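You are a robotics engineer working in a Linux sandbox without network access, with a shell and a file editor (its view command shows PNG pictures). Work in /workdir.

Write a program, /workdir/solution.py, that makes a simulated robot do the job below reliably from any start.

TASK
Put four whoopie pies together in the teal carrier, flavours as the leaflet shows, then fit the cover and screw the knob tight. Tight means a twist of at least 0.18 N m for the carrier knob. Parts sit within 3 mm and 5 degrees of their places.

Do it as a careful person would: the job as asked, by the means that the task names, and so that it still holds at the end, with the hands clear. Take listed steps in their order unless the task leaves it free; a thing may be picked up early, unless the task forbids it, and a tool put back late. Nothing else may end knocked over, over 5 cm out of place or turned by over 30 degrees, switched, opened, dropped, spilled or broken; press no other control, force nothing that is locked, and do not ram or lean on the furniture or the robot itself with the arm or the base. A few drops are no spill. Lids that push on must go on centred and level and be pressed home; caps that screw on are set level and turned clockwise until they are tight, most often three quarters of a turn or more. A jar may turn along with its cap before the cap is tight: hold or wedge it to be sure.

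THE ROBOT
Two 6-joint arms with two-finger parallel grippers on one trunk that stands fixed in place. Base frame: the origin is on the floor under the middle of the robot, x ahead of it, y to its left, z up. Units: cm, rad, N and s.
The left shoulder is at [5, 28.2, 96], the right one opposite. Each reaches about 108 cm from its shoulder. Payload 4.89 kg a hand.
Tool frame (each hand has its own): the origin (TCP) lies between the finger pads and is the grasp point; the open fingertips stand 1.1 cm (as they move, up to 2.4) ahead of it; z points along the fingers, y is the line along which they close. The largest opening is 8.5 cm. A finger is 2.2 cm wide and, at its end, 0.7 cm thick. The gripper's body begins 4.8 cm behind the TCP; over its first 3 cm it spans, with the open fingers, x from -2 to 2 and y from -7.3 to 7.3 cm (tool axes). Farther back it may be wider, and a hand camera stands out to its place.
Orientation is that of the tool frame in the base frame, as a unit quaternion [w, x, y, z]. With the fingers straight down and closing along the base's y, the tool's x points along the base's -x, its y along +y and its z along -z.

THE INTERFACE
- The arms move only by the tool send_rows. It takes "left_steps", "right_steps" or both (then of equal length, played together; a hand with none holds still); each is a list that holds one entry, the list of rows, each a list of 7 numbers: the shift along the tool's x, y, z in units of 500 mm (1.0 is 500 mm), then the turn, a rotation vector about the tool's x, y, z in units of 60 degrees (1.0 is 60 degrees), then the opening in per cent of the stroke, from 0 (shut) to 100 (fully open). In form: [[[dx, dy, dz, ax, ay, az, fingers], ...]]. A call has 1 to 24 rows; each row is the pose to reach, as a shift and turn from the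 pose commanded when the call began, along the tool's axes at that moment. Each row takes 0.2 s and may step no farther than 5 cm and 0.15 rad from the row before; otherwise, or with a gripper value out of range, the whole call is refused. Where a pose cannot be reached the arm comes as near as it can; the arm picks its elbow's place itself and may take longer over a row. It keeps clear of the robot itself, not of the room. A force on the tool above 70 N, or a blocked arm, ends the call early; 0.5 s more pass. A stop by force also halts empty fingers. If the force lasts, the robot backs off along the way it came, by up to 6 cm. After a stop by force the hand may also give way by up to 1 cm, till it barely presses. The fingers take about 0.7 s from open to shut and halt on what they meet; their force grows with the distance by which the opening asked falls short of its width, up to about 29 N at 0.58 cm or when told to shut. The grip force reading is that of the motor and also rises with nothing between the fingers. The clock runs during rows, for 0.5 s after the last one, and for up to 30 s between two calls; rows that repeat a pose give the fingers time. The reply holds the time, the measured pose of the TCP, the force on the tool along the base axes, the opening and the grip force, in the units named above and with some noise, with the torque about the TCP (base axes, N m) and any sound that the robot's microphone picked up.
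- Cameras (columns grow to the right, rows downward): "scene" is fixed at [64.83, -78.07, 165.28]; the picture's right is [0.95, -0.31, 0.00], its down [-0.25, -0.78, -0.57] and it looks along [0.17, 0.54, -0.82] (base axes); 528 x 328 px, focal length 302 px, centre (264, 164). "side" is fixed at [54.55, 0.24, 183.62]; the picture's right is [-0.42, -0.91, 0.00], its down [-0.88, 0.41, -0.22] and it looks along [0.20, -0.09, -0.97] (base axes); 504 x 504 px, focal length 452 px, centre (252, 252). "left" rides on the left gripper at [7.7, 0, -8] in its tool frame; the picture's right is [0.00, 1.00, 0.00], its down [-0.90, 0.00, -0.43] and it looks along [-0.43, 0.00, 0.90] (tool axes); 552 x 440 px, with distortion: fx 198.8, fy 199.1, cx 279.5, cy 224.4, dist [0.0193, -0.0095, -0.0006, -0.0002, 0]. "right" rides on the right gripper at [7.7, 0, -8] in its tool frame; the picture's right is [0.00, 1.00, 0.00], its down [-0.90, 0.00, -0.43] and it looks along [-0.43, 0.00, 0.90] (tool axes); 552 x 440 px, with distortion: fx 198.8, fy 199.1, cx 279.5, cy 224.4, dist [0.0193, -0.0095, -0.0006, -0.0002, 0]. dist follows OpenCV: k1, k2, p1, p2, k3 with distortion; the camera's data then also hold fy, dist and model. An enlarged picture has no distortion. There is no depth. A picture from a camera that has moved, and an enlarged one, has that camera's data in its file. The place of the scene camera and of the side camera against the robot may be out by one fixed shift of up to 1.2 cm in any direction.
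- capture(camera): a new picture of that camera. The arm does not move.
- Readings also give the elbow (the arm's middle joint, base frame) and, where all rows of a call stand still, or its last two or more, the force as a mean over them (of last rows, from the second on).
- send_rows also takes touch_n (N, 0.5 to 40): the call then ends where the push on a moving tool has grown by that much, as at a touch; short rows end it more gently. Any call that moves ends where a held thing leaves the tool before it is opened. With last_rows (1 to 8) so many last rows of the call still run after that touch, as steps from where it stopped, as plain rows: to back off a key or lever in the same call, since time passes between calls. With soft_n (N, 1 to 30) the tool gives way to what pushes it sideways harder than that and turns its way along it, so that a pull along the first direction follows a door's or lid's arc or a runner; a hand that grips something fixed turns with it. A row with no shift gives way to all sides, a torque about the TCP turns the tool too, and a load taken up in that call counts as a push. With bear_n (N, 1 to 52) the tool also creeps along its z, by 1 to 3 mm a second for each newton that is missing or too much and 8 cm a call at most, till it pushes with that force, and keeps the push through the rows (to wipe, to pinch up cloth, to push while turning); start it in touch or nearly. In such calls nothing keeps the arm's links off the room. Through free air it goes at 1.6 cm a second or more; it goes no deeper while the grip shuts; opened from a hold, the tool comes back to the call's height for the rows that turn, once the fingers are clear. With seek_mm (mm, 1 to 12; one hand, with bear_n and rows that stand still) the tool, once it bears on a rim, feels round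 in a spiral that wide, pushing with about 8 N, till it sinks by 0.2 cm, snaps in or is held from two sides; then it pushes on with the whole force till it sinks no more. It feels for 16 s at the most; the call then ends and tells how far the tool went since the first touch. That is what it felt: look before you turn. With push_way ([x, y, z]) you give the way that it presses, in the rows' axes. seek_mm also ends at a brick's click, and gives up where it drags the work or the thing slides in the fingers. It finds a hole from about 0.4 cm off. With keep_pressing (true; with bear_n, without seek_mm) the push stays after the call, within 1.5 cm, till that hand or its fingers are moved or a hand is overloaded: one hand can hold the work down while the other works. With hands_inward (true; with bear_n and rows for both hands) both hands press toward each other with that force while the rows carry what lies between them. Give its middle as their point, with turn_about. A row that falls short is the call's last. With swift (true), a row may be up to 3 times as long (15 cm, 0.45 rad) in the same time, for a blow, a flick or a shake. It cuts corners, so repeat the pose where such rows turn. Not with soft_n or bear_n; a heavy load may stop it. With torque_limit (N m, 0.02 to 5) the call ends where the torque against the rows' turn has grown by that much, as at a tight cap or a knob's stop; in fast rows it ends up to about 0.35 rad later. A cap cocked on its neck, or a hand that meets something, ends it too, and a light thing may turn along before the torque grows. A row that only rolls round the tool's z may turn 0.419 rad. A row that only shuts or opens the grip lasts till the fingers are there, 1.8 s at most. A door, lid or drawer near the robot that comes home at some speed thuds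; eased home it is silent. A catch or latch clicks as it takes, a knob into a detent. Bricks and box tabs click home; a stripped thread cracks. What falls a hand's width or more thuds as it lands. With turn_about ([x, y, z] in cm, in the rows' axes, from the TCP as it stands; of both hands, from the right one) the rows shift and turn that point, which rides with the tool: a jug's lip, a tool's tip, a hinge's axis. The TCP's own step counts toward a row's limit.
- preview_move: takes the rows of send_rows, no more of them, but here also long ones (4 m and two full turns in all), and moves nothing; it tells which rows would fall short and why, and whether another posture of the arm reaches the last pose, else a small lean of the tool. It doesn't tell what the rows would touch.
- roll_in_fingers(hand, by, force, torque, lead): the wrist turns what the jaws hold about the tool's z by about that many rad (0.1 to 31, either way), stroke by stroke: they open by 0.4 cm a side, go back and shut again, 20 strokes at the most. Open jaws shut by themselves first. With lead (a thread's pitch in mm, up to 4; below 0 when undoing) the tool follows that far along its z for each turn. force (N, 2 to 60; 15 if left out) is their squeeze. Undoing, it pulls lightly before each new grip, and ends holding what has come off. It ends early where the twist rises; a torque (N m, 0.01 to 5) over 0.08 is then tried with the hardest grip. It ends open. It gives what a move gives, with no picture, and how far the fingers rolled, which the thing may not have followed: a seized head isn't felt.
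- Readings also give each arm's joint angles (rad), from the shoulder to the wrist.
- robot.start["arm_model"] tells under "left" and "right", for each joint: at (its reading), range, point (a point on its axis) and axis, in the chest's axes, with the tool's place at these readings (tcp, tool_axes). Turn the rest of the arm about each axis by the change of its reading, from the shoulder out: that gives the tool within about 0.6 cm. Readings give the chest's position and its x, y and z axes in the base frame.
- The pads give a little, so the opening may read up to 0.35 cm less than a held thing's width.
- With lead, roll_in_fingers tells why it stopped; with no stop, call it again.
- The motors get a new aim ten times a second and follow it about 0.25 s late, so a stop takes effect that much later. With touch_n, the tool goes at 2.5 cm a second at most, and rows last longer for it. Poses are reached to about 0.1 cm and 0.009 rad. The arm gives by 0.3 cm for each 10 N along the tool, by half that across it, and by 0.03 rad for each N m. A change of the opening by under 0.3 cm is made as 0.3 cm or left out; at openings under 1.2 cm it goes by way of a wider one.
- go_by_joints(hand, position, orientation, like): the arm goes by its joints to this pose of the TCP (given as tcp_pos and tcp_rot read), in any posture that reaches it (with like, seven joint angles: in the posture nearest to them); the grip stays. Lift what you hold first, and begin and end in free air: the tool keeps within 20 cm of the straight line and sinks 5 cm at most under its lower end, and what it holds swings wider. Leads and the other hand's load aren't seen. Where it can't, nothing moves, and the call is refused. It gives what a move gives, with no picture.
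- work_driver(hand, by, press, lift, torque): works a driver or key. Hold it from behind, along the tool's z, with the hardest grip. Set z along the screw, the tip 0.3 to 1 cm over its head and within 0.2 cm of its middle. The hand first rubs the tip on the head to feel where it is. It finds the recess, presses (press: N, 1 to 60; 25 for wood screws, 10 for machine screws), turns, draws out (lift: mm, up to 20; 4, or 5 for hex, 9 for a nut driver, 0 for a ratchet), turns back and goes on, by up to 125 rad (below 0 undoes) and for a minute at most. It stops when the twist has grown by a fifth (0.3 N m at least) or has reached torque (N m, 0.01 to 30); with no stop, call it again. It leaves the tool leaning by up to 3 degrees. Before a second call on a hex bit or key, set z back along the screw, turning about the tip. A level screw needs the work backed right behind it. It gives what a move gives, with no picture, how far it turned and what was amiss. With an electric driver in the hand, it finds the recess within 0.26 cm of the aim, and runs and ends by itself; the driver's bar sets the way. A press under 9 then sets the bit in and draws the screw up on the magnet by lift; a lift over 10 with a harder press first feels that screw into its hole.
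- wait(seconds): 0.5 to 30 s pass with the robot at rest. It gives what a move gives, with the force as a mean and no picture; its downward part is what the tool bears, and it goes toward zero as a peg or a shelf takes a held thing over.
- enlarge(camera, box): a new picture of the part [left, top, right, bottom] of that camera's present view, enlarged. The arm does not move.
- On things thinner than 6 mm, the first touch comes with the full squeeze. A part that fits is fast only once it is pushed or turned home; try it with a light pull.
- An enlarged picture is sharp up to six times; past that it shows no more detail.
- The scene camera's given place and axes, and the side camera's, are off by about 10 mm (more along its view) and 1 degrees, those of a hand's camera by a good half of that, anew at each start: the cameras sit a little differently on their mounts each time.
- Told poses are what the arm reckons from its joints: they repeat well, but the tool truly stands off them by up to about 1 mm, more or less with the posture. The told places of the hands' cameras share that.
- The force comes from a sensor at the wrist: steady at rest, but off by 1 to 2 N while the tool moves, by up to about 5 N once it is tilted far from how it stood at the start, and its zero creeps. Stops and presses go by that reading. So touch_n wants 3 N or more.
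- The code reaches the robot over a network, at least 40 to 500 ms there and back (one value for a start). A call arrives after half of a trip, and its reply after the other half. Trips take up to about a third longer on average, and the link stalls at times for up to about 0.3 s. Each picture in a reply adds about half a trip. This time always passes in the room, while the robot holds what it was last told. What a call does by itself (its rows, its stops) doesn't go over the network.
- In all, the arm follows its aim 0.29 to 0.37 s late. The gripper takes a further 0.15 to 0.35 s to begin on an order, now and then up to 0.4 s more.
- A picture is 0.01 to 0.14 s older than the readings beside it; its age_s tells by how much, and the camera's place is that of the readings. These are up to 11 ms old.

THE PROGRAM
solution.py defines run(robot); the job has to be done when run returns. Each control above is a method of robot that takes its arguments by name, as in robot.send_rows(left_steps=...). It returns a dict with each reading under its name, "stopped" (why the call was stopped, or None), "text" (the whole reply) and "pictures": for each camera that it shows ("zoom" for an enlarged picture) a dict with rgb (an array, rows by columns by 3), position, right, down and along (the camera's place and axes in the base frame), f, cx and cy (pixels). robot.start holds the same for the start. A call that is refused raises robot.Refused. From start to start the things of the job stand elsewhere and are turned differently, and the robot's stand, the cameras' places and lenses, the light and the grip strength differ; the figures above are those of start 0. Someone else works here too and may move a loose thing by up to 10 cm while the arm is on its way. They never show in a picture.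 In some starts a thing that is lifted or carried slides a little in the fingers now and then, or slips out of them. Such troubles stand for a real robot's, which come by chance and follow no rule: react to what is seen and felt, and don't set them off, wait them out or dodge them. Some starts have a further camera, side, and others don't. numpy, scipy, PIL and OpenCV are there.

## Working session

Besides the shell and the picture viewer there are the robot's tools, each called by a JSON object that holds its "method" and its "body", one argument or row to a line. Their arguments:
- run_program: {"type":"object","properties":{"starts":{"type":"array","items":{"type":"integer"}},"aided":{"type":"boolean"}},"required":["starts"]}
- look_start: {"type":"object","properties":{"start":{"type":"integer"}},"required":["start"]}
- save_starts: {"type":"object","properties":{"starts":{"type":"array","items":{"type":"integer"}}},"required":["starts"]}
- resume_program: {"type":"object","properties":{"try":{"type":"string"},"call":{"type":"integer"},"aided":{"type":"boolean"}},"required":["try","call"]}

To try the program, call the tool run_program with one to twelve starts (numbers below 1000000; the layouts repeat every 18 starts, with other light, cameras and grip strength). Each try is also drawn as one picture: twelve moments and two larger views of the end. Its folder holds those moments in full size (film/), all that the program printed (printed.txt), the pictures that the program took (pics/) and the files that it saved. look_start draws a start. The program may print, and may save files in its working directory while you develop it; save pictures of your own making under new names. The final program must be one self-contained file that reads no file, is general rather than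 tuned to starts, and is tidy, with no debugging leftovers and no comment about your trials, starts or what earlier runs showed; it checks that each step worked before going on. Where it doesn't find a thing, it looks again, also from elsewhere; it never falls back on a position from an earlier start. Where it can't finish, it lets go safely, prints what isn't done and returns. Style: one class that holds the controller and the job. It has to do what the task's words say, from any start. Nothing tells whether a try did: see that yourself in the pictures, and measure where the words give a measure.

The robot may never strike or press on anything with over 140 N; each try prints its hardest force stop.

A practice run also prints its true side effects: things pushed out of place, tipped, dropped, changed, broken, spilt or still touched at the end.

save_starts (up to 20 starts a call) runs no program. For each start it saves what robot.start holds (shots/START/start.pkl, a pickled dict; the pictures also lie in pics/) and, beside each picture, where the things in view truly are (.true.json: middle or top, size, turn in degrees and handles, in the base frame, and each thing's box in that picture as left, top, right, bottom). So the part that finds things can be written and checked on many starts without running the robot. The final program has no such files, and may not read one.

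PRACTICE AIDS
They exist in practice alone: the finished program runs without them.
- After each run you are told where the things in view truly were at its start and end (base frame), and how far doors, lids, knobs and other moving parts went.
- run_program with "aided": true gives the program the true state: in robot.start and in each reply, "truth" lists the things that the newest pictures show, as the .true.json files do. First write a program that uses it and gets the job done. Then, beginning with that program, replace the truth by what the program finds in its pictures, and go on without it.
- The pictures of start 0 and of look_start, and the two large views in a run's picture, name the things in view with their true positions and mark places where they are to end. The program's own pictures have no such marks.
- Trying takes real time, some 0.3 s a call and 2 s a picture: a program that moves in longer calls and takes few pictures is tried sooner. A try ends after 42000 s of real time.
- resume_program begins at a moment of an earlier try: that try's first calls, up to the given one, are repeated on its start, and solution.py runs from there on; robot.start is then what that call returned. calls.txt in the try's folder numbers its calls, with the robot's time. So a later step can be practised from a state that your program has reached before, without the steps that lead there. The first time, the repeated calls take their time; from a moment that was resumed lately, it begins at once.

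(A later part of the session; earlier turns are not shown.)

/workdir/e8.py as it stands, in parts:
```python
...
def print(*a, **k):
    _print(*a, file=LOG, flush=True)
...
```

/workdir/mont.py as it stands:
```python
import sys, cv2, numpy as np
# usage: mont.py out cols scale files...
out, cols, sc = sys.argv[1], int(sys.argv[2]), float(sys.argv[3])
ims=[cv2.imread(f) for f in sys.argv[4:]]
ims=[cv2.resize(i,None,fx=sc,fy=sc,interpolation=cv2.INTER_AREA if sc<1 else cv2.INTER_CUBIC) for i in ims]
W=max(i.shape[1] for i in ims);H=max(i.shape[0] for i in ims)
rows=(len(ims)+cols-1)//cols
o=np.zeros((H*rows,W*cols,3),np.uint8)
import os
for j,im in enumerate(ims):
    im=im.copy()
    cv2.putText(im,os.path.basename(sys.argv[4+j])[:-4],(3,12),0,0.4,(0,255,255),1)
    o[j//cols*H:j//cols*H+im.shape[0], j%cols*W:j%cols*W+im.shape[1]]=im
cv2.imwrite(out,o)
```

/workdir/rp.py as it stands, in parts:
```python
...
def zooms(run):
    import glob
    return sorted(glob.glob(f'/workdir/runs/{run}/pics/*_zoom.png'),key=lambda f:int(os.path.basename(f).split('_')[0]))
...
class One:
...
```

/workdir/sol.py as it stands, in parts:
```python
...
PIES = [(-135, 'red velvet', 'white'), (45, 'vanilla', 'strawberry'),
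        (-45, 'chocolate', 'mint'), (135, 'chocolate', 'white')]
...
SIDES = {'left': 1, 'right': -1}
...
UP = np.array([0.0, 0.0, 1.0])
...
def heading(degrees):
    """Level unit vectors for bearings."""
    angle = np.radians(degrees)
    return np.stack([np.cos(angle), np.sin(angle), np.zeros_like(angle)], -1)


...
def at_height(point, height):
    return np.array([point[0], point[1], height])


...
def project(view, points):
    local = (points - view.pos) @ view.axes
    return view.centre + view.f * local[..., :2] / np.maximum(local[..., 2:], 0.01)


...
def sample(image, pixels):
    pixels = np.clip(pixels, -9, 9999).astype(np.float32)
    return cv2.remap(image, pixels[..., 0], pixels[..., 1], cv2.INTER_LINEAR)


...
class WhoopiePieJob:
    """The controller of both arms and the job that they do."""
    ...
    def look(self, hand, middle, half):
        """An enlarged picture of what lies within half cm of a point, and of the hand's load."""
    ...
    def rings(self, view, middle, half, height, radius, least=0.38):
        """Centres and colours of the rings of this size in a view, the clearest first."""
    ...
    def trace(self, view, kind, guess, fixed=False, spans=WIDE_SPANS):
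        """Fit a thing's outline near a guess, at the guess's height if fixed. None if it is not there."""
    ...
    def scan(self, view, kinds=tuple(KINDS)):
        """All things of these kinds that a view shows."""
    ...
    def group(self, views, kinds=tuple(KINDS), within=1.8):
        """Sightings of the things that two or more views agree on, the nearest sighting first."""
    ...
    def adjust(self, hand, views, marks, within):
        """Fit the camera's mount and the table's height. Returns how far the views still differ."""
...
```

```bash
cd /workdir && sed -n 698,786p solution.py; sed -n 935,995p solution.py; cat dev.py
```

```text
    def find_table(self):
        """Find the table's height roughly, as the one at which the carrier has its true size."""
        for attempt in range(3):
            self.table = dict.fromkeys(SIDES, max(self.state['right_tcp_pos'][2], 103.0) - 29.0)
            views = self.overview('right', attempt)
            fits = [self.trace(view, 'carrier', centre) for view in views
                    for height in np.arange(-15.0, 15.0, 1.5)
                    for centre, colour in self.rings(view, view.middle, 30.0, height, 10.5)[:1]
                    if colour == 'teal']
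            heights = [fit.pos[2] for fit in fits if fit and fit.quality > 0.7 and fit.share > 0.5]
            if heights:
                self.table = dict.fromkeys(SIDES, self.table['right'] + np.median(heights))
                return views
        raise RuntimeError('the carrier is nowhere to be seen')

    def calibrate(self, hand, marks, views=None):
        """Measure how a hand's camera sits on its mount, from still things seen in many poses."""
        for attempt in range(3):
            views = views if views and not attempt else self.overview(hand, attempt)
            for view in views:
                self.seat_camera(view, self.mount[hand])
            groups = self.group(views, marks)
            if not groups:
                continue
            middle = at_height(np.median([group[0].pos for group in groups], 0), 1.0)
            for yaw, lean, height in ((75, 0, 15), (40, 20, 16), (0, -18, 16), (0, 0, 27), (0, 0, 14),
                                      (-40, 20, 16), (-75, 0, 15)):
                rot = facing(yaw, lean)
                self.go_near(hand, at_height(middle - 14.0 * rot[:, 2], height), rot)
                views.append(self.look(hand, middle, 14.0))
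            if self.adjust(hand, views, marks, 3.5) < 0.5 and self.adjust(hand, views, marks, 0.8) < 0.08:
                self.calibrated.add(hand)
                return views
        raise RuntimeError(f'the {hand} camera could not be calibrated')

    def adjust(self, hand, views, marks, within):
        """Fit the camera's mount and the table's height. Returns how far the views still differ."""
        groups = [group for group in self.group(views, marks, within) if len(group) > 3]
        if not groups:
            return np.inf
        waists = np.array([KINDS[group[0].kind].waist for group in groups])
        values = np.r_[self.mount[hand], np.ravel([group[0].pos for group in groups] + waists[:, None] * UP)]

        def misses(values):
            for view in views:
                self.seat_camera(view, values[:6])
            rows = [outline_misses(fit.view, fit.edge, point - KINDS[fit.kind].waist * UP)
                    for group, point in zip(groups, values[6:].reshape(-1, 3)) for fit in group]
            return np.concatenate(rows + [values[:3] * 0.05, values[3:6] * 3.0])

        values = least_squares(misses, values, loss='soft_l1', f_scale=within / 50, x_scale='jac').x
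        errors = abs(misses(values))
        heights = values[8::3]
        if marks == ('carrier',):
            self.table = dict.fromkeys(SIDES, self.table[hand] + np.median(heights - waists))
        else:
            either = heights[:, None] - TRAY - [KINDS[kind].waist for kind in marks]
            self.table[hand] += np.median([min(row, key=abs) for row in either])
        self.mount[hand] = values[:6]
        for view in views:
            self.seat_camera(view, self.mount[hand])
        return np.percentile(errors, 75)

    def get_bearings(self):
        """Calibrate both hand cameras, and find the carrier, its wells and the parts."""
        for hand, marks in (('right', ('carrier',)), ('left', ('bottom', 'top'))):
            views = self.calibrate(hand, marks, self.find_table() if hand == 'right' else None)
            groups = self.group(views)
            if hand == 'right':
                fits = next(group for group in groups if group[0].kind == 'carrier')
                self.carrier = at_height(fits[0].pos, 0.0)
                if not self.find_wells(fits, 45.0):
                    self.refind_carrier()
            tints = []
            for group in groups:
                self.remember(self.merge(group), SURVEYED)
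                if group[0].kind in LAYERS:
                    around = at_height(group[0].pos, TRAY) + 3.9 * heading(np.arange(0, 360, 10))
                    tone = sample(group[0].view.tone, project(group[0].view, around[None]))[0]
                    tints.append(np.median(tone[:, 0] - tone[:, 1]))
            if not tints:
                raise RuntimeError(f'the {hand} hand sees no parts')
            self.paper[hand] = np.median(tints)
        cakes = [part.pos for part in self.loose if part.colour in CAKES]
        self.tray = at_height(np.mean(cakes, 0), TRAY)
        self.cover_place = self.choose('cover', 'teal').pos

    # ----------------------------------------------------------- the carrier

    # ------------------------------------------------------ picking, placing

    def obstacles(self, pos, part=None):
        """Rows of x, y, radius and top height for all that a hand has to keep off at pos."""
        rows = [(*self.carrier[:2], POST_RADIUS, STUD_TOP)] + self.snags
        if apart(pos, self.carrier) > KINDS['carrier'].radius:
            rows.append((*self.carrier[:2], KINDS['carrier'].radius, WELL_RIM))
        if self.covered:
            rows.append((*self.carrier[:2], COVER_RADIUS, PLATE + COVER_WALL))
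            rows.append((*self.carrier[:2], KINDS['cover'].radius, PLATE + KINDS['cover'].height))
        rows += [(*self.well(index)[:2], 2.8, self.next_seat(index)[2])
                 for index, stack in enumerate(self.stacks)
                 if stack and apart(pos, self.well(index)) > 1.0]
        for other in self.loose:
            if other is part:
                continue
            shape = KINDS[other.kind]
            rows.append((*other.pos[:2], shape.radius, other.pos[2] + shape.height))
            if other.kind == 'cover':
                rows.append((*other.pos[:2], COVER_RADIUS, other.pos[2] + COVER_WALL))
        return np.array(rows)

    @staticmethod
    def grip_point(kind, pos, rot):
        """The TCP's place for holding a part that stands at pos."""
        shape = KINDS[kind]
        corner = max(0.0, 1.1 * abs(rot[2, 0]) - 0.1)
        pads = pos + (shape.tips + corner + 0.5) * UP
        return pads - (fingertip(shape.shut + 0.15) - 0.5) * rot[:, 2]

    @staticmethod
    def hover_height(kind):
        """The height from which the hand looks at a part, as the height of a part in its grip."""
        return CLEAR + (1.5 if kind == 'knob' else 0.0)

    def stance(self, hand, kind, pos, lean, part=None, rim=()):
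        """The orientation at this lean that leaves the hand most room at pos. None if there is none."""
        points = np.vstack([hand_points(KINDS[kind].wide), hand_points(KINDS[kind].shut)])
        rows, lift = self.obstacles(pos, part), self.hover_height(kind) - pos[2]
        best, least = None, np.inf
        for yaw in range(-90, 91, 5):
            rot = facing(yaw, lean)
            tcp = self.grip_point(kind, pos, rot)
            if not all(self.reaches(hand, tcp + up * UP, rot) for up in (0.0, lift)):
                continue
            hull = tcp + points @ rot.T
            room = clearance(hull, rows)
            tips = hull[hull[:, 2] < TRAY_RIM + 0.2]
            cost = 10 * max(0.0, 1.3 - room) + abs(yaw) / 90
            if len(tips) and len(rim):
                cost += 3 * (apart(rim[:, None], tips).min(0) < 0.4).mean()
            if room > -0.1 and cost < least:
                best, least = rot, cost
        return best

    def lean_for(self, hand, part, kind, *places):
        """The least lean with which a hand can hold a part at all of these places."""
        return next((lean for lean in range(0, 25, 4)
                     if all(self.stance(hand, kind, pos, lean, part) is not None for pos in places)), None)

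    def load_pos(self):


# ======== development harness (not part of the final program) ========
import pickle as _pk, time as _time, traceback as _tb, functools as _ft
_LOG = open('log.txt', 'w')
def _r(v):
    if isinstance(v, np.ndarray): return str(np.round(v, 2).tolist()) if v.size < 8 else ('yaw%.0f lean%.0f' % (np.degrees(np.arctan2(-v[0, 1], v[1, 1])), np.degrees(np.arcsin(-v[2, 0]))) if v.shape == (3, 3) else '..')
    if isinstance(v, (float, np.floating)): return '%.2f' % v
    if isinstance(v, Record):
        if hasattr(v, 'tone'): return 'view%d' % v.n
        return '<' + ' '.join(_r(x) if k in ('kind', 'colour', 'pos') else k[0] + '=' + _r(x) for k, x in vars(v).items() if k in ('kind', 'colour', 'pos', 'quality', 'share', 'trust', 'offset', 'lean', 'yaw', 'head', 'tilt', 'bearing', 'score', 'level', 'hand')) + '>'
    if isinstance(v, (list, tuple)): return '[' + ', '.join(_r(x) for x in v[:14]) + ']'
    return '' if callable(v) else str(v)
def _log(*a): print(*[_r(x) for x in a], file=_LOG, flush=True)
class _Tape:
    def __init__(s, robot): s.r = robot; s.start = robot.start; s.Refused = robot.Refused; s.tape = [('start', {}, {**robot.start, 'pictures': {c: {**p, 'rgb': '000_%s.png' % c} for c, p in (robot.start.get('pictures') or {}).items()}})]; s.n = 0; s.pics = 0
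    def __getattr__(s, name):
        def call(**kw):
            r = getattr(s.r, name)(**kw); s.n += 1; k = dict(r)
            if r.get('pictures'):
                s.pics += 1
                k['pictures'] = {c: {**p, 'rgb': s.pics} for c, p in r['pictures'].items()}
            k.pop('truth', None); s.tape.append((name, {a: (len(b[0]) if 'steps' in a else b) for a, b in kw.items()}, k))
            if (r.get('stopped') and 'left the tool' not in r['stopped']) or r.get('heard') or name == 'roll_in_fingers' or 'bear_n' in kw:
                h = 'left' if 'left_steps' in kw else 'right'
                _log('      ! call', s.n, 't', r.get('time_s'), (r.get('stopped') or '')[:90], r.get('heard') or '', r.get(h + '_tcp_pos'), 'gap', r.get(h + '_finger_gap'), r.get(h + '_grip_force'), 'F', r.get(h + '_ft_force'), 'T', r.get(h + '_torque'), r.get('fingers rolled', ''))
            return r
        return call
_depth = [0]
def _wrap(name, before=False):
    f = getattr(WhoopiePieJob, name)
    def g(s, *a, **k):
        pad = ' ' * _depth[0]; n0 = s.robot.n
        if before: _log(pad + name, *(a if name not in ('inspect', 'find_fallen_knob') else a[:name == 'inspect']), 't', s.state['time_s'])
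        _depth[0] += 1
        try: r = f(s, *a, **k)
        finally: _depth[0] -= 1
        extra = []
        if name == 'sight_load' and s.held: extra = [s.held.offset, s.state[s.held.hand + '_finger_gap'], s.state[s.held.hand + '_grip_force']]
        if name == 'sight_carrier' and r: extra = ['d', r.pos - s.carrier]
        if name == 'pick' and s.held: extra = [s.held.offset, s.state[a[0] + '_finger_gap'], s.state[a[0] + '_grip_force'], s.pose(a[0])[1]]
        if name == 'set_gap': extra = [s.state[a[0] + '_finger_gap'], s.state[a[0] + '_grip_force']]
        if name == 'set_gap' and s.robot.n - n0 < 5: return r
        if name == 'adjust': extra = [s.mount[a[0]][:3], np.degrees(s.mount[a[0]][3:]), s.table[a[0]]]; a = ()
        if name == 'find_wells': extra = [s.carrier_yaw]; a = ()
        if name == 'measure_layer': a = (a[0], a[2])
        if name in ('get_bearings', 'survey'): extra = ['\n   '.join(_r(p) for p in s.loose), s.paper, s.carrier]
        if name in ('pick', 'put_down'): a = ()
        if not before or r is not None or extra: _log(pad + name + ' ->', *(() if before else a), '=', r, *extra)
        return r
    setattr(WhoopiePieJob, name, g)
for _n in ('get_bearings', 'survey', 'inspect', 'add_layer', 'fit_cover', 'fit_knob', 'pick', 'put_down', 'recover', 'refind_carrier', 'tighten', 'right_knob', 'find_fallen_knob'):
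    if hasattr(WhoopiePieJob, _n): _wrap(_n, True)
for _n in ('adjust', 'find_wells', 'sight_part', 'sight_load', 'sight_carrier', 'measure_layer', 'find_relay_spot', 'release', 'set_gap', 'squeezes', 'twist', 'cover_is_on', 'pies_are_whole', 'knob_is_home', 'plan_righting'): _wrap(_n)
_fkp = WhoopiePieJob.fit_knob_pose
def _fkp2(s, views, near, levels, step):
    r = _fkp(s, views, near, levels, step)
    if step < 20 or r.score > .4: _log('    knob_pose', step, views[-1], r)
    return r
WhoopiePieJob.fit_knob_pose = _fkp2
_move = WhoopiePieJob.move
def _move2(s, hand, pos, rot=None, *a, **k):
    n = s.robot.n; r = _move(s, hand, pos, rot, *a, **k)
    if not r or s.robot.n - n > 2: _log('      ~ move', hand, pos, rot, r, 'calls', s.robot.n - n, 'off', s.pose(hand)[0] - pos, s.pose(hand)[1], sys._getframe(1).f_code.co_name)
    return r
WhoopiePieJob.move = _move2
_look = WhoopiePieJob.look
def _look2(s, *a, **k):
    import copy
    snap = copy.deepcopy({k2: x for k2, x in vars(s).items() if k2 != 'robot'}); snap['state'] = {k2: x for k2, x in snap['state'].items() if k2 not in ('pictures', 'truth', 'text')}
    v = _look(s, *a, **k); v.n = s.robot.pics; _SNAPS[v.n] = (snap, a, s.robot.n, sys._getframe(1).f_code.co_name)
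    if v.n > _MAXPICS: raise KeyboardInterrupt('too many pictures')
    return v
import sys
_SNAPS = {}; _MAXPICS = 230
WhoopiePieJob.look = _look2
def _score(tape, job):
    T = {}
    for cam in ('scene', 'side'):
        try:
            for t in tape.r.capture(camera=cam).get('truth') or []: T[t['name'], tuple(t['centre'])] = t
        except Exception: pass
    T = list(T.values()); car = [t for t in T if t['name'] == 'pie carrier']
    if not car: return
    c = np.array(car[0]['centre']); yaw = (car[0]['yaw'] + 45) % 90 - 45
    _log('TRUTH carrier', c, yaw, 'mine', job.carrier, job.carrier_yaw)
    for t in sorted(T, key=lambda t: t['centre'][2]):
        if any(w in t['name'] for w in ('cap', 'filling', 'knob', 'cover')) and 'tray' not in t['name']:
            p = np.array(t['centre']); ws = [c + 6 * heading(yaw + b) for b, _, _ in PIES] + [c]; i = int(np.argmin([apart(p, w) for w in ws]))
            _log('TRUTH', t['name'][:14], 'well', i, (p - ws[i])[:2], 'foot', t['foot_top_z'][0], 'tilt', t['tilt'])
def run(robot):
    tape = _Tape(robot); t0 = _time.time(); job = WhoopiePieJob(tape)
    try: job.run()
    except BaseException: _log(_tb.format_exc()); print('CRASH', _tb.format_exc()[-300:])
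    _log('END t', job.state['time_s'], 'calls', tape.n, 'pics', tape.pics, 'real', _time.time() - t0)
    _pk.dump(_SNAPS, open('snaps.pkl', 'wb'))
    if getattr(robot, 'replay', False) is not True:
        _pk.dump(tape.tape, open('tape.pkl', 'wb'))
        if robot.start.get('truth'): _score(tape, job)
```

```bash
cd /workdir && python3 - <<'E'
import rp, glob, os
z=rp.zooms('041_start130')
print(len(z))
os.system('python3 mont.py v/b.png 6 0.42 '+' '.join(z[14:50]))
E
```

```text
150
```

View /workdir/v/b.png

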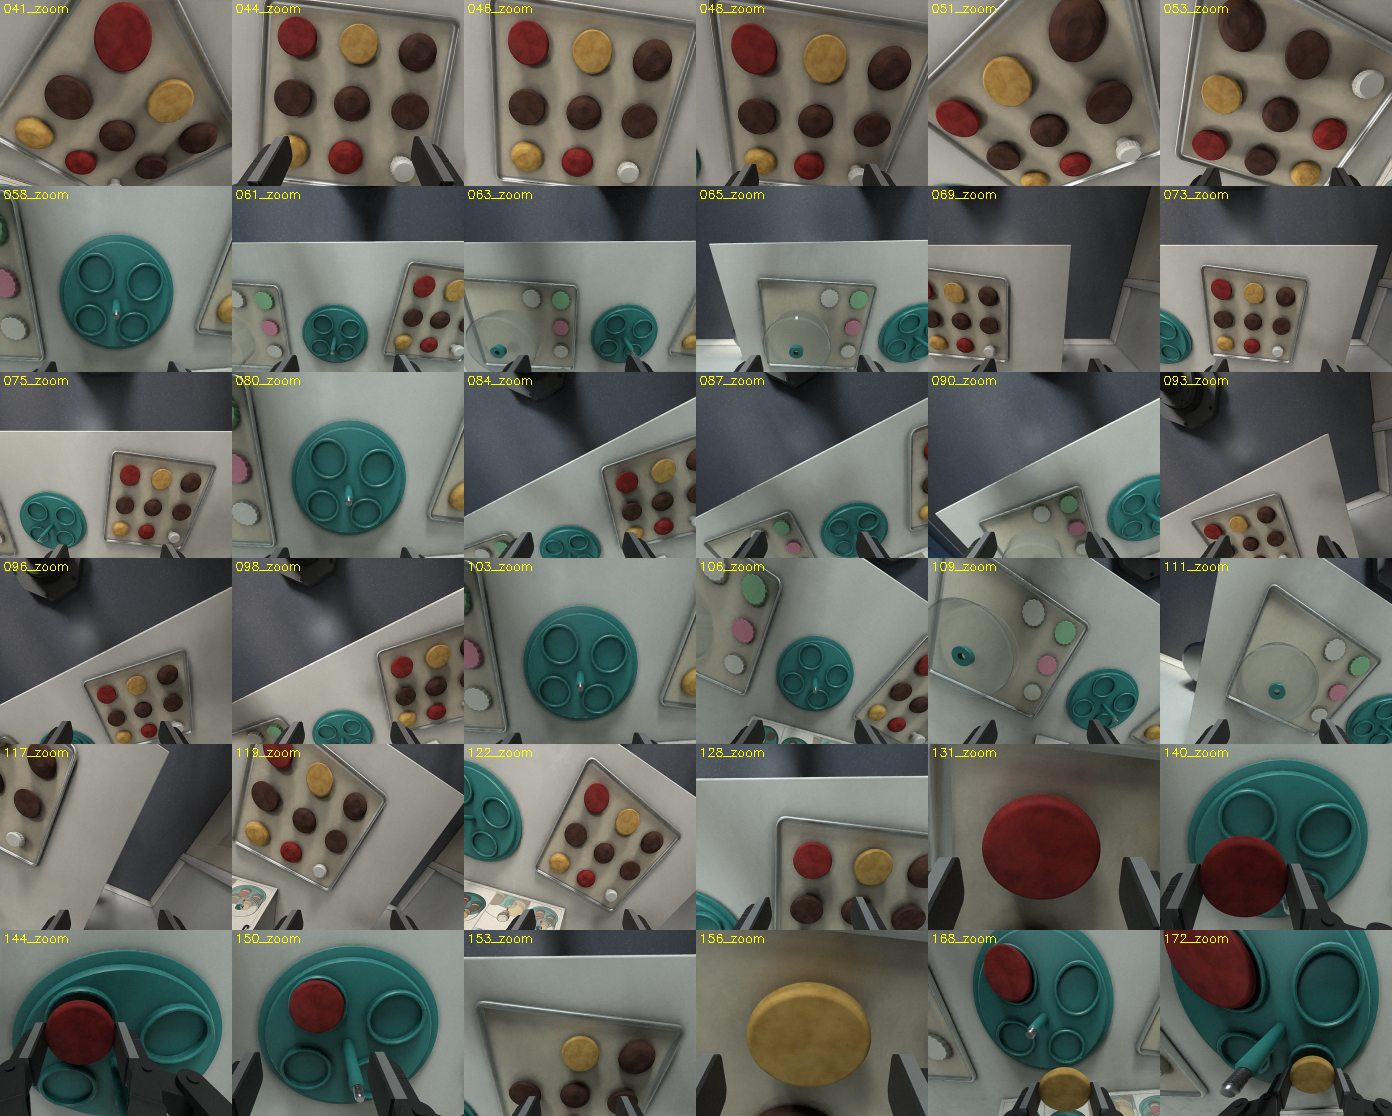

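```bash
cd /workdir && cat > off.py <<'E'
"""offline: rebuild calibration of the right camera from the saved pictures of a clean run"""
import sys, json, numpy as np, cv2, rp, importlib
import sol
from sol import *
def load(run):
    job=sol.WhoopiePieJob.__new__(sol.WhoopiePieJob)
    job.table={h:0.0 for h in SIDES}; job.mount={h:np.zeros(6) for h in SIDES}; job.calibrated=set(); job.held=None; job.carrier=None
    job.stacks=[[] for _ in PIES]; job.covered=False; job.built=False; job.loose=[]; job.state={}
    ax=np.column_stack([[0,1,0],[-.9,0,-.4326],[-.4326,0,.9]]); ax/=np.linalg.norm(ax,axis=0)
    job.lens={h:Record(pos=np.array([7.7,0,-8.]),axes=ax,f=199.,centre=np.array([279.,224.]),size=np.array([552,440])) for h in SIDES}
    return job
def view(job,run,n,hand,middle=None,half=38.):
    one=rp.One(run,n); p=one.p; job.robot=one
    axes=np.column_stack([p[k] for k in ('right','down','along')]); L=job.lens[hand]
    rot=axes@L.axes.T; tcp=p['position']-rot@L.pos-job.table[hand]*UP
    job.pose=lambda h:(tcp,rot); job.state[hand+'_finger_gap']=8.5
    v=job.look(hand,at_height(tcp,1.5) if middle is None else middle,26.); v.half=half; v.n=n; v.tcp=tcp
    return v
def calib(run):
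    job=load(run); job.table=dict.fromkeys(SIDES,74.0)
    vs=[view(job,run,n,'right') for n in range(1,4)]
    g=job.group(vs,('carrier',)); mid=at_height(g[0][0].pos,1.0)
    vs+=[view(job,run,n,'right',mid,14.) for n in range(4,11)]
    a=job.adjust('right',vs,('carrier',),3.5); b=job.adjust('right',vs,('carrier',),.8); job.calibrated.add('right')
    job.carrier=at_height(job.group(vs,('carrier',))[0][0].pos,0)
    return job,vs,(a,b)
if __name__=='__main__':
    run=sys.argv[1]; job,vs,r=calib(run); print(r,job.table,job.carrier)
    for v in vs[:3]+[view(job,run,int(n),'right') for n in sys.argv[2:]]:
        print('view',v.n,np.round(v.tcp,1))
        for c,col in job.rings(v,v.middle,v.half,8.2,1.9,0.25):
            if c[1]<job.carrier[1]-15 and col in('teal','mint'):
                f=job.trace(v,'cover',c-7.6*UP)
                px=project(v,(c+1.33*heading(np.arange(0,360,10)))[None]); t=np.median(sample(v.tone,px)[0],0)
                print('   ring',np.round(c,1),col,np.round(t,2),'fit',f and (f.colour,np.round(f.pos,2),round(f.quality,2),round(f.share,2)))
        print('   scan',[(f.kind,np.round(f.pos,1).tolist()) for f in job.scan(v,('cover',))])
E
python3 - <<'E'
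import rp,json
z=rp.zooms('041_start130')
for i,f in enumerate(z[:44],1):
    j=json.load(open(f[:-4]+'.json')); print(i,f[-12:],[round(x) for x in j['position']])
E
python3 off.py 041_start130 22 23 24 29 30 31 36 37 38
```

```text
1 002_zoom.png [68, -26, 111]
2 004_zoom.png [68, -8, 111]
3 007_zoom.png [68, -44, 111]
4 011_zoom.png [86, -20, 97]
5 013_zoom.png [77, -21, 95]
6 016_zoom.png [77, -16, 100]
7 018_zoom.png [78, -13, 109]
8 022_zoom.png [80, -12, 96]
9 024_zoom.png [77, -3, 95]
10 026_zoom.png [86, -5, 97]
11 031_zoom.png [68, 44, 111]
12 033_zoom.png [68, 26, 111]
13 036_zoom.png [68, 8, 111]
14 039_zoom.png [80, 11, 97]
15 041_zoom.png [71, 9, 95]
16 044_zoom.png [79, 19, 100]
17 046_zoom.png [74, 18, 109]
18 048_zoom.png [74, 19, 96]
19 051_zoom.png [71, 28, 95]
20 053_zoom.png [80, 26, 97]
21 058_zoom.png [81, -12, 102]
22 061_zoom.png [68, -8, 111]
23 063_zoom.png [68, -26, 111]
24 065_zoom.png [68, -44, 111]
25 069_zoom.png [68, 44, 111]
26 073_zoom.png [68, 26, 111]
27 075_zoom.png [68, 8, 111]
28 080_zoom.png [81, -13, 102]
29 084_zoom.png [61, 4, 106]
30 087_zoom.png [61, -14, 106]
31 090_zoom.png [61, -32, 106]
32 093_zoom.png [61, 38, 106]
33 096_zoom.png [61, 20, 106]
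34 098_zoom.png [61, 2, 106]
35 103_zoom.png [81, -12, 102]
36 106_zoom.png [79, -17, 107]
37 109_zoom.png [79, -35, 107]
38 111_zoom.png [79, -53, 107]
39 117_zoom.png [79, 47, 107]
40 119_zoom.png [79, 29, 107]
41 122_zoom.png [79, 11, 107]
42 128_zoom.png [65, 12, 96]
43 131_zoom.png [65, 12, 87]
44 140_zoom.png [75, -16, 96]
(np.float64(0.032076665143182304), np.float64(0.029354481456119963)) {'left': np.float64(73.92156011272641), 'right': np.float64(73.92156011272641)} [ 88.03589398 -12.18179683   0.        ]
view 1 [ 76.  -26.   29.1]
   ring [ 74.8 -30.2   8.2] mint [-0.35 -0.27 -0.51] fit ('mint', array([ 74.77, -30.27,   0.8 ]), np.float64(0.96), np.float64(1.0))
   ring [ 88.1 -47.5   8.2] teal [-0.76 -0.04 -0.78] fit ('teal', array([ 87.27, -46.7 ,   1.49]), np.float64(0.55), np.float64(0.65))
   scan [('cover', [81.5, -11.1, 1.5])]
view 2 [76. -8. 29.]
   scan []
view 3 [ 76. -44.  29.]
   ring [ 74.7 -33.6   8.2] mint [-0.35 -0.26 -0.36] fit ('mint', array([ 74.83, -33.45,   0.39]), np.float64(0.93), np.float64(1.0))
   ring [ 88.4 -48.2   8.2] teal [-0.68 -0.04 -0.88] fit ('teal', array([ 88.99, -48.47,   0.13]), np.float64(1.0), np.float64(1.0))
   scan [('cover', [89.0, -48.5, 0.1])]
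view 22 [76.  -8.  29.1]
   scan []
view 23 [ 76. -26.  29.]
   ring [ 74.8 -30.2   8.2] mint [-0.35 -0.27 -0.52] fit ('mint', array([ 74.78, -30.25,   0.86]), np.float64(0.99), np.float64(1.0))
   ring [ 88.1 -47.7   8.2] teal [-0.78 -0.04 -0.77] fit ('teal', array([ 8.917e+01, -4.882e+01, -4.000e-02]), np.float64(1.0), np.float64(0.9))
   scan [('cover', [89.2, -48.8, -0.0])]
view 24 [ 75.9 -44.   29.1]
   ring [ 74.7 -33.7   8.2] mint [-0.35 -0.26 -0.36] fit ('mint', array([ 74.84, -33.38,   0.25]), np.float64(0.93), np.float64(1.0))
   ring [ 88.4 -48.4   8.2] teal [-0.69 -0.04 -0.86] fit ('teal', array([ 88.98, -48.48,   0.15]), np.float64(1.0), np.float64(1.0))
   scan [('cover', [89.0, -48.5, 0.2])]
view 29 [68.   1.1 24. ]
   scan []
view 30 [ 68.  -16.9  24.1]
   ring [ 73.  -27.3   8.2] mint [-0.35 -0.27 -0.53] fit ('mint', array([ 73.88, -28.49,  -1.08]), np.float64(0.84), np.float64(1.0))
   scan []
view 31 [ 68.  -35.   24.1]
   ring [ 72.9 -31.2   8.2] mint [-0.34 -0.27 -0.67] fit ('mint', array([ 73.56, -31.3 ,  -0.44]), np.float64(0.93), np.float64(1.0))
   ring [ 69.7 -63.7   8.2] teal [-0.24  0.21 -1.35] fit None
   ring [ 64.2 -64.1   8.2] teal [0. 0. 0.] fit None
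   ring [ 67.1 -67.2   8.2] teal [0. 0. 0.] fit None
   scan []
view 36 [ 86. -14.  25.]
   ring [ 76.9 -28.2   8.2] mint [-0.34 -0.26 -0.51] fit ('mint', array([ 76.76, -28.73,  -0.29]), np.float64(0.84), np.float64(1.0))
   scan []
view 37 [ 86.  -32.   25.1]
   ring [ 76.8 -32.1   8.2] mint [-0.34 -0.25 -0.33] fit ('mint', array([ 76.82, -32.03,   0.53]), np.float64(1.0), np.float64(1.0))
   ring [ 88.6 -48.2   8.2] teal [-0.8  -0.04 -0.89] fit ('teal', array([ 88.9 , -48.51,   0.27]), np.float64(0.91), np.float64(1.0))
   scan [('cover', [88.9, -48.5, 0.3]), ('cover', [89.4, -20.2, -0.2]), ('cover', [82.5, -19.3, 0.6])]
view 38 [ 86. -50.  25.]
   ring [ 88.6 -48.5   8.2] teal [-0.77 -0.03 -0.84] fit ('teal', array([ 88.81, -48.43,   0.43]), np.float64(1.0), np.float64(1.0))
   ring [ 76.7 -35.9   8.2] mint [-0.35 -0.26 -0.33] fit ('mint', array([ 76.66, -34.87,  -0.68]), np.float64(0.89), np.float64(1.0))
   ring [ 84.9 -27.4   8.2] teal [-0.88 -0.03 -0.81] fit None
   scan [('cover', [88.8, -48.4, 0.4])]
```

```bash
cd /workdir && for d in runs/03[4678]_start* runs/040_start*; do f=$d/log.txt; [ -f $f ] || continue; n=${d##*start}; r=$(awk '/^ *add_layer/{exit} /^ *survey [0-9]/{printf "%s ", $0}' $f); [ -n "$r" ] && echo "$d layout $((n%18)): $r"; done; echo; for d in runs/03[4678]_start* runs/040_start*; do grep -H "^ *survey 2" $d/log.txt; done
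```

```text
runs/034_start73/log.txt: survey 2 top red velvet t 813.10
```

```bash
cd /workdir && python3 - <<'E'
import rp, os
z=rp.zooms('041_start135'); a=z[88:98]
z=rp.zooms('041_start130'); b=z[103:113]
z=rp.zooms('041_start131'); c=z[82:92]
os.system('python3 mont.py v/b.png 5 0.5 '+' '.join(a+b+c))
E
```

```text
(no output)
```

View /workdir/v/b.png

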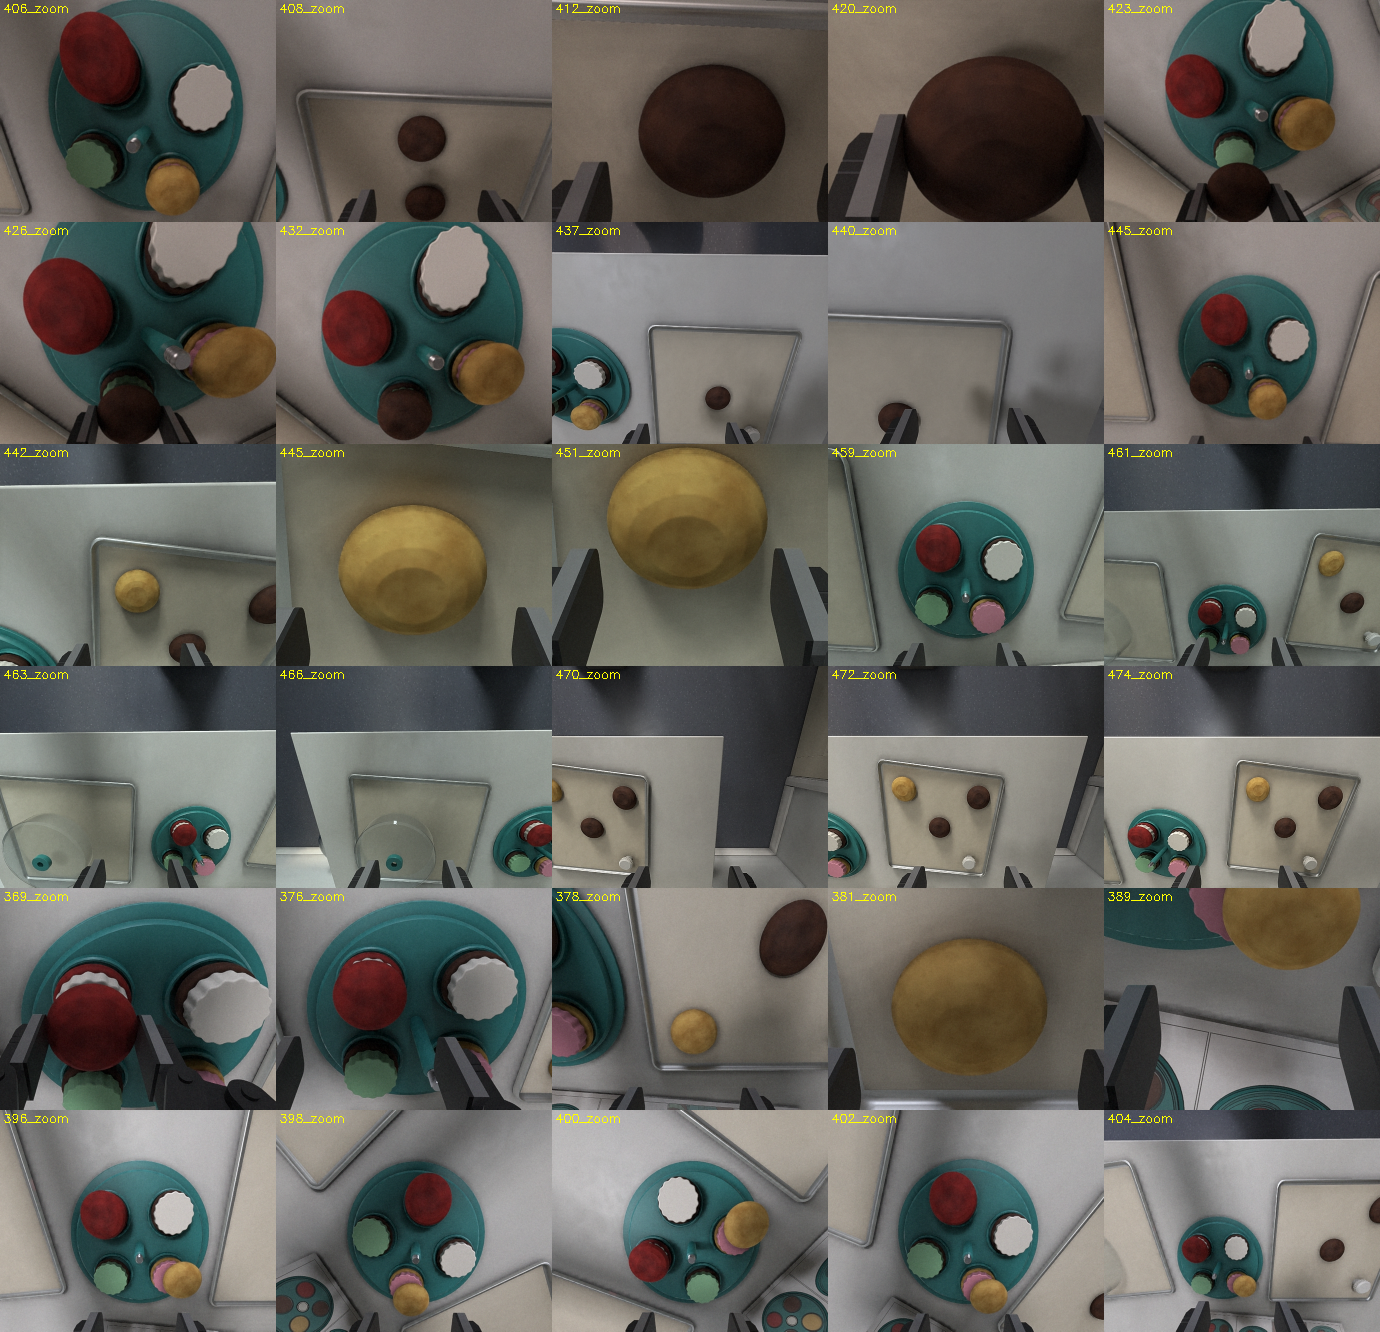

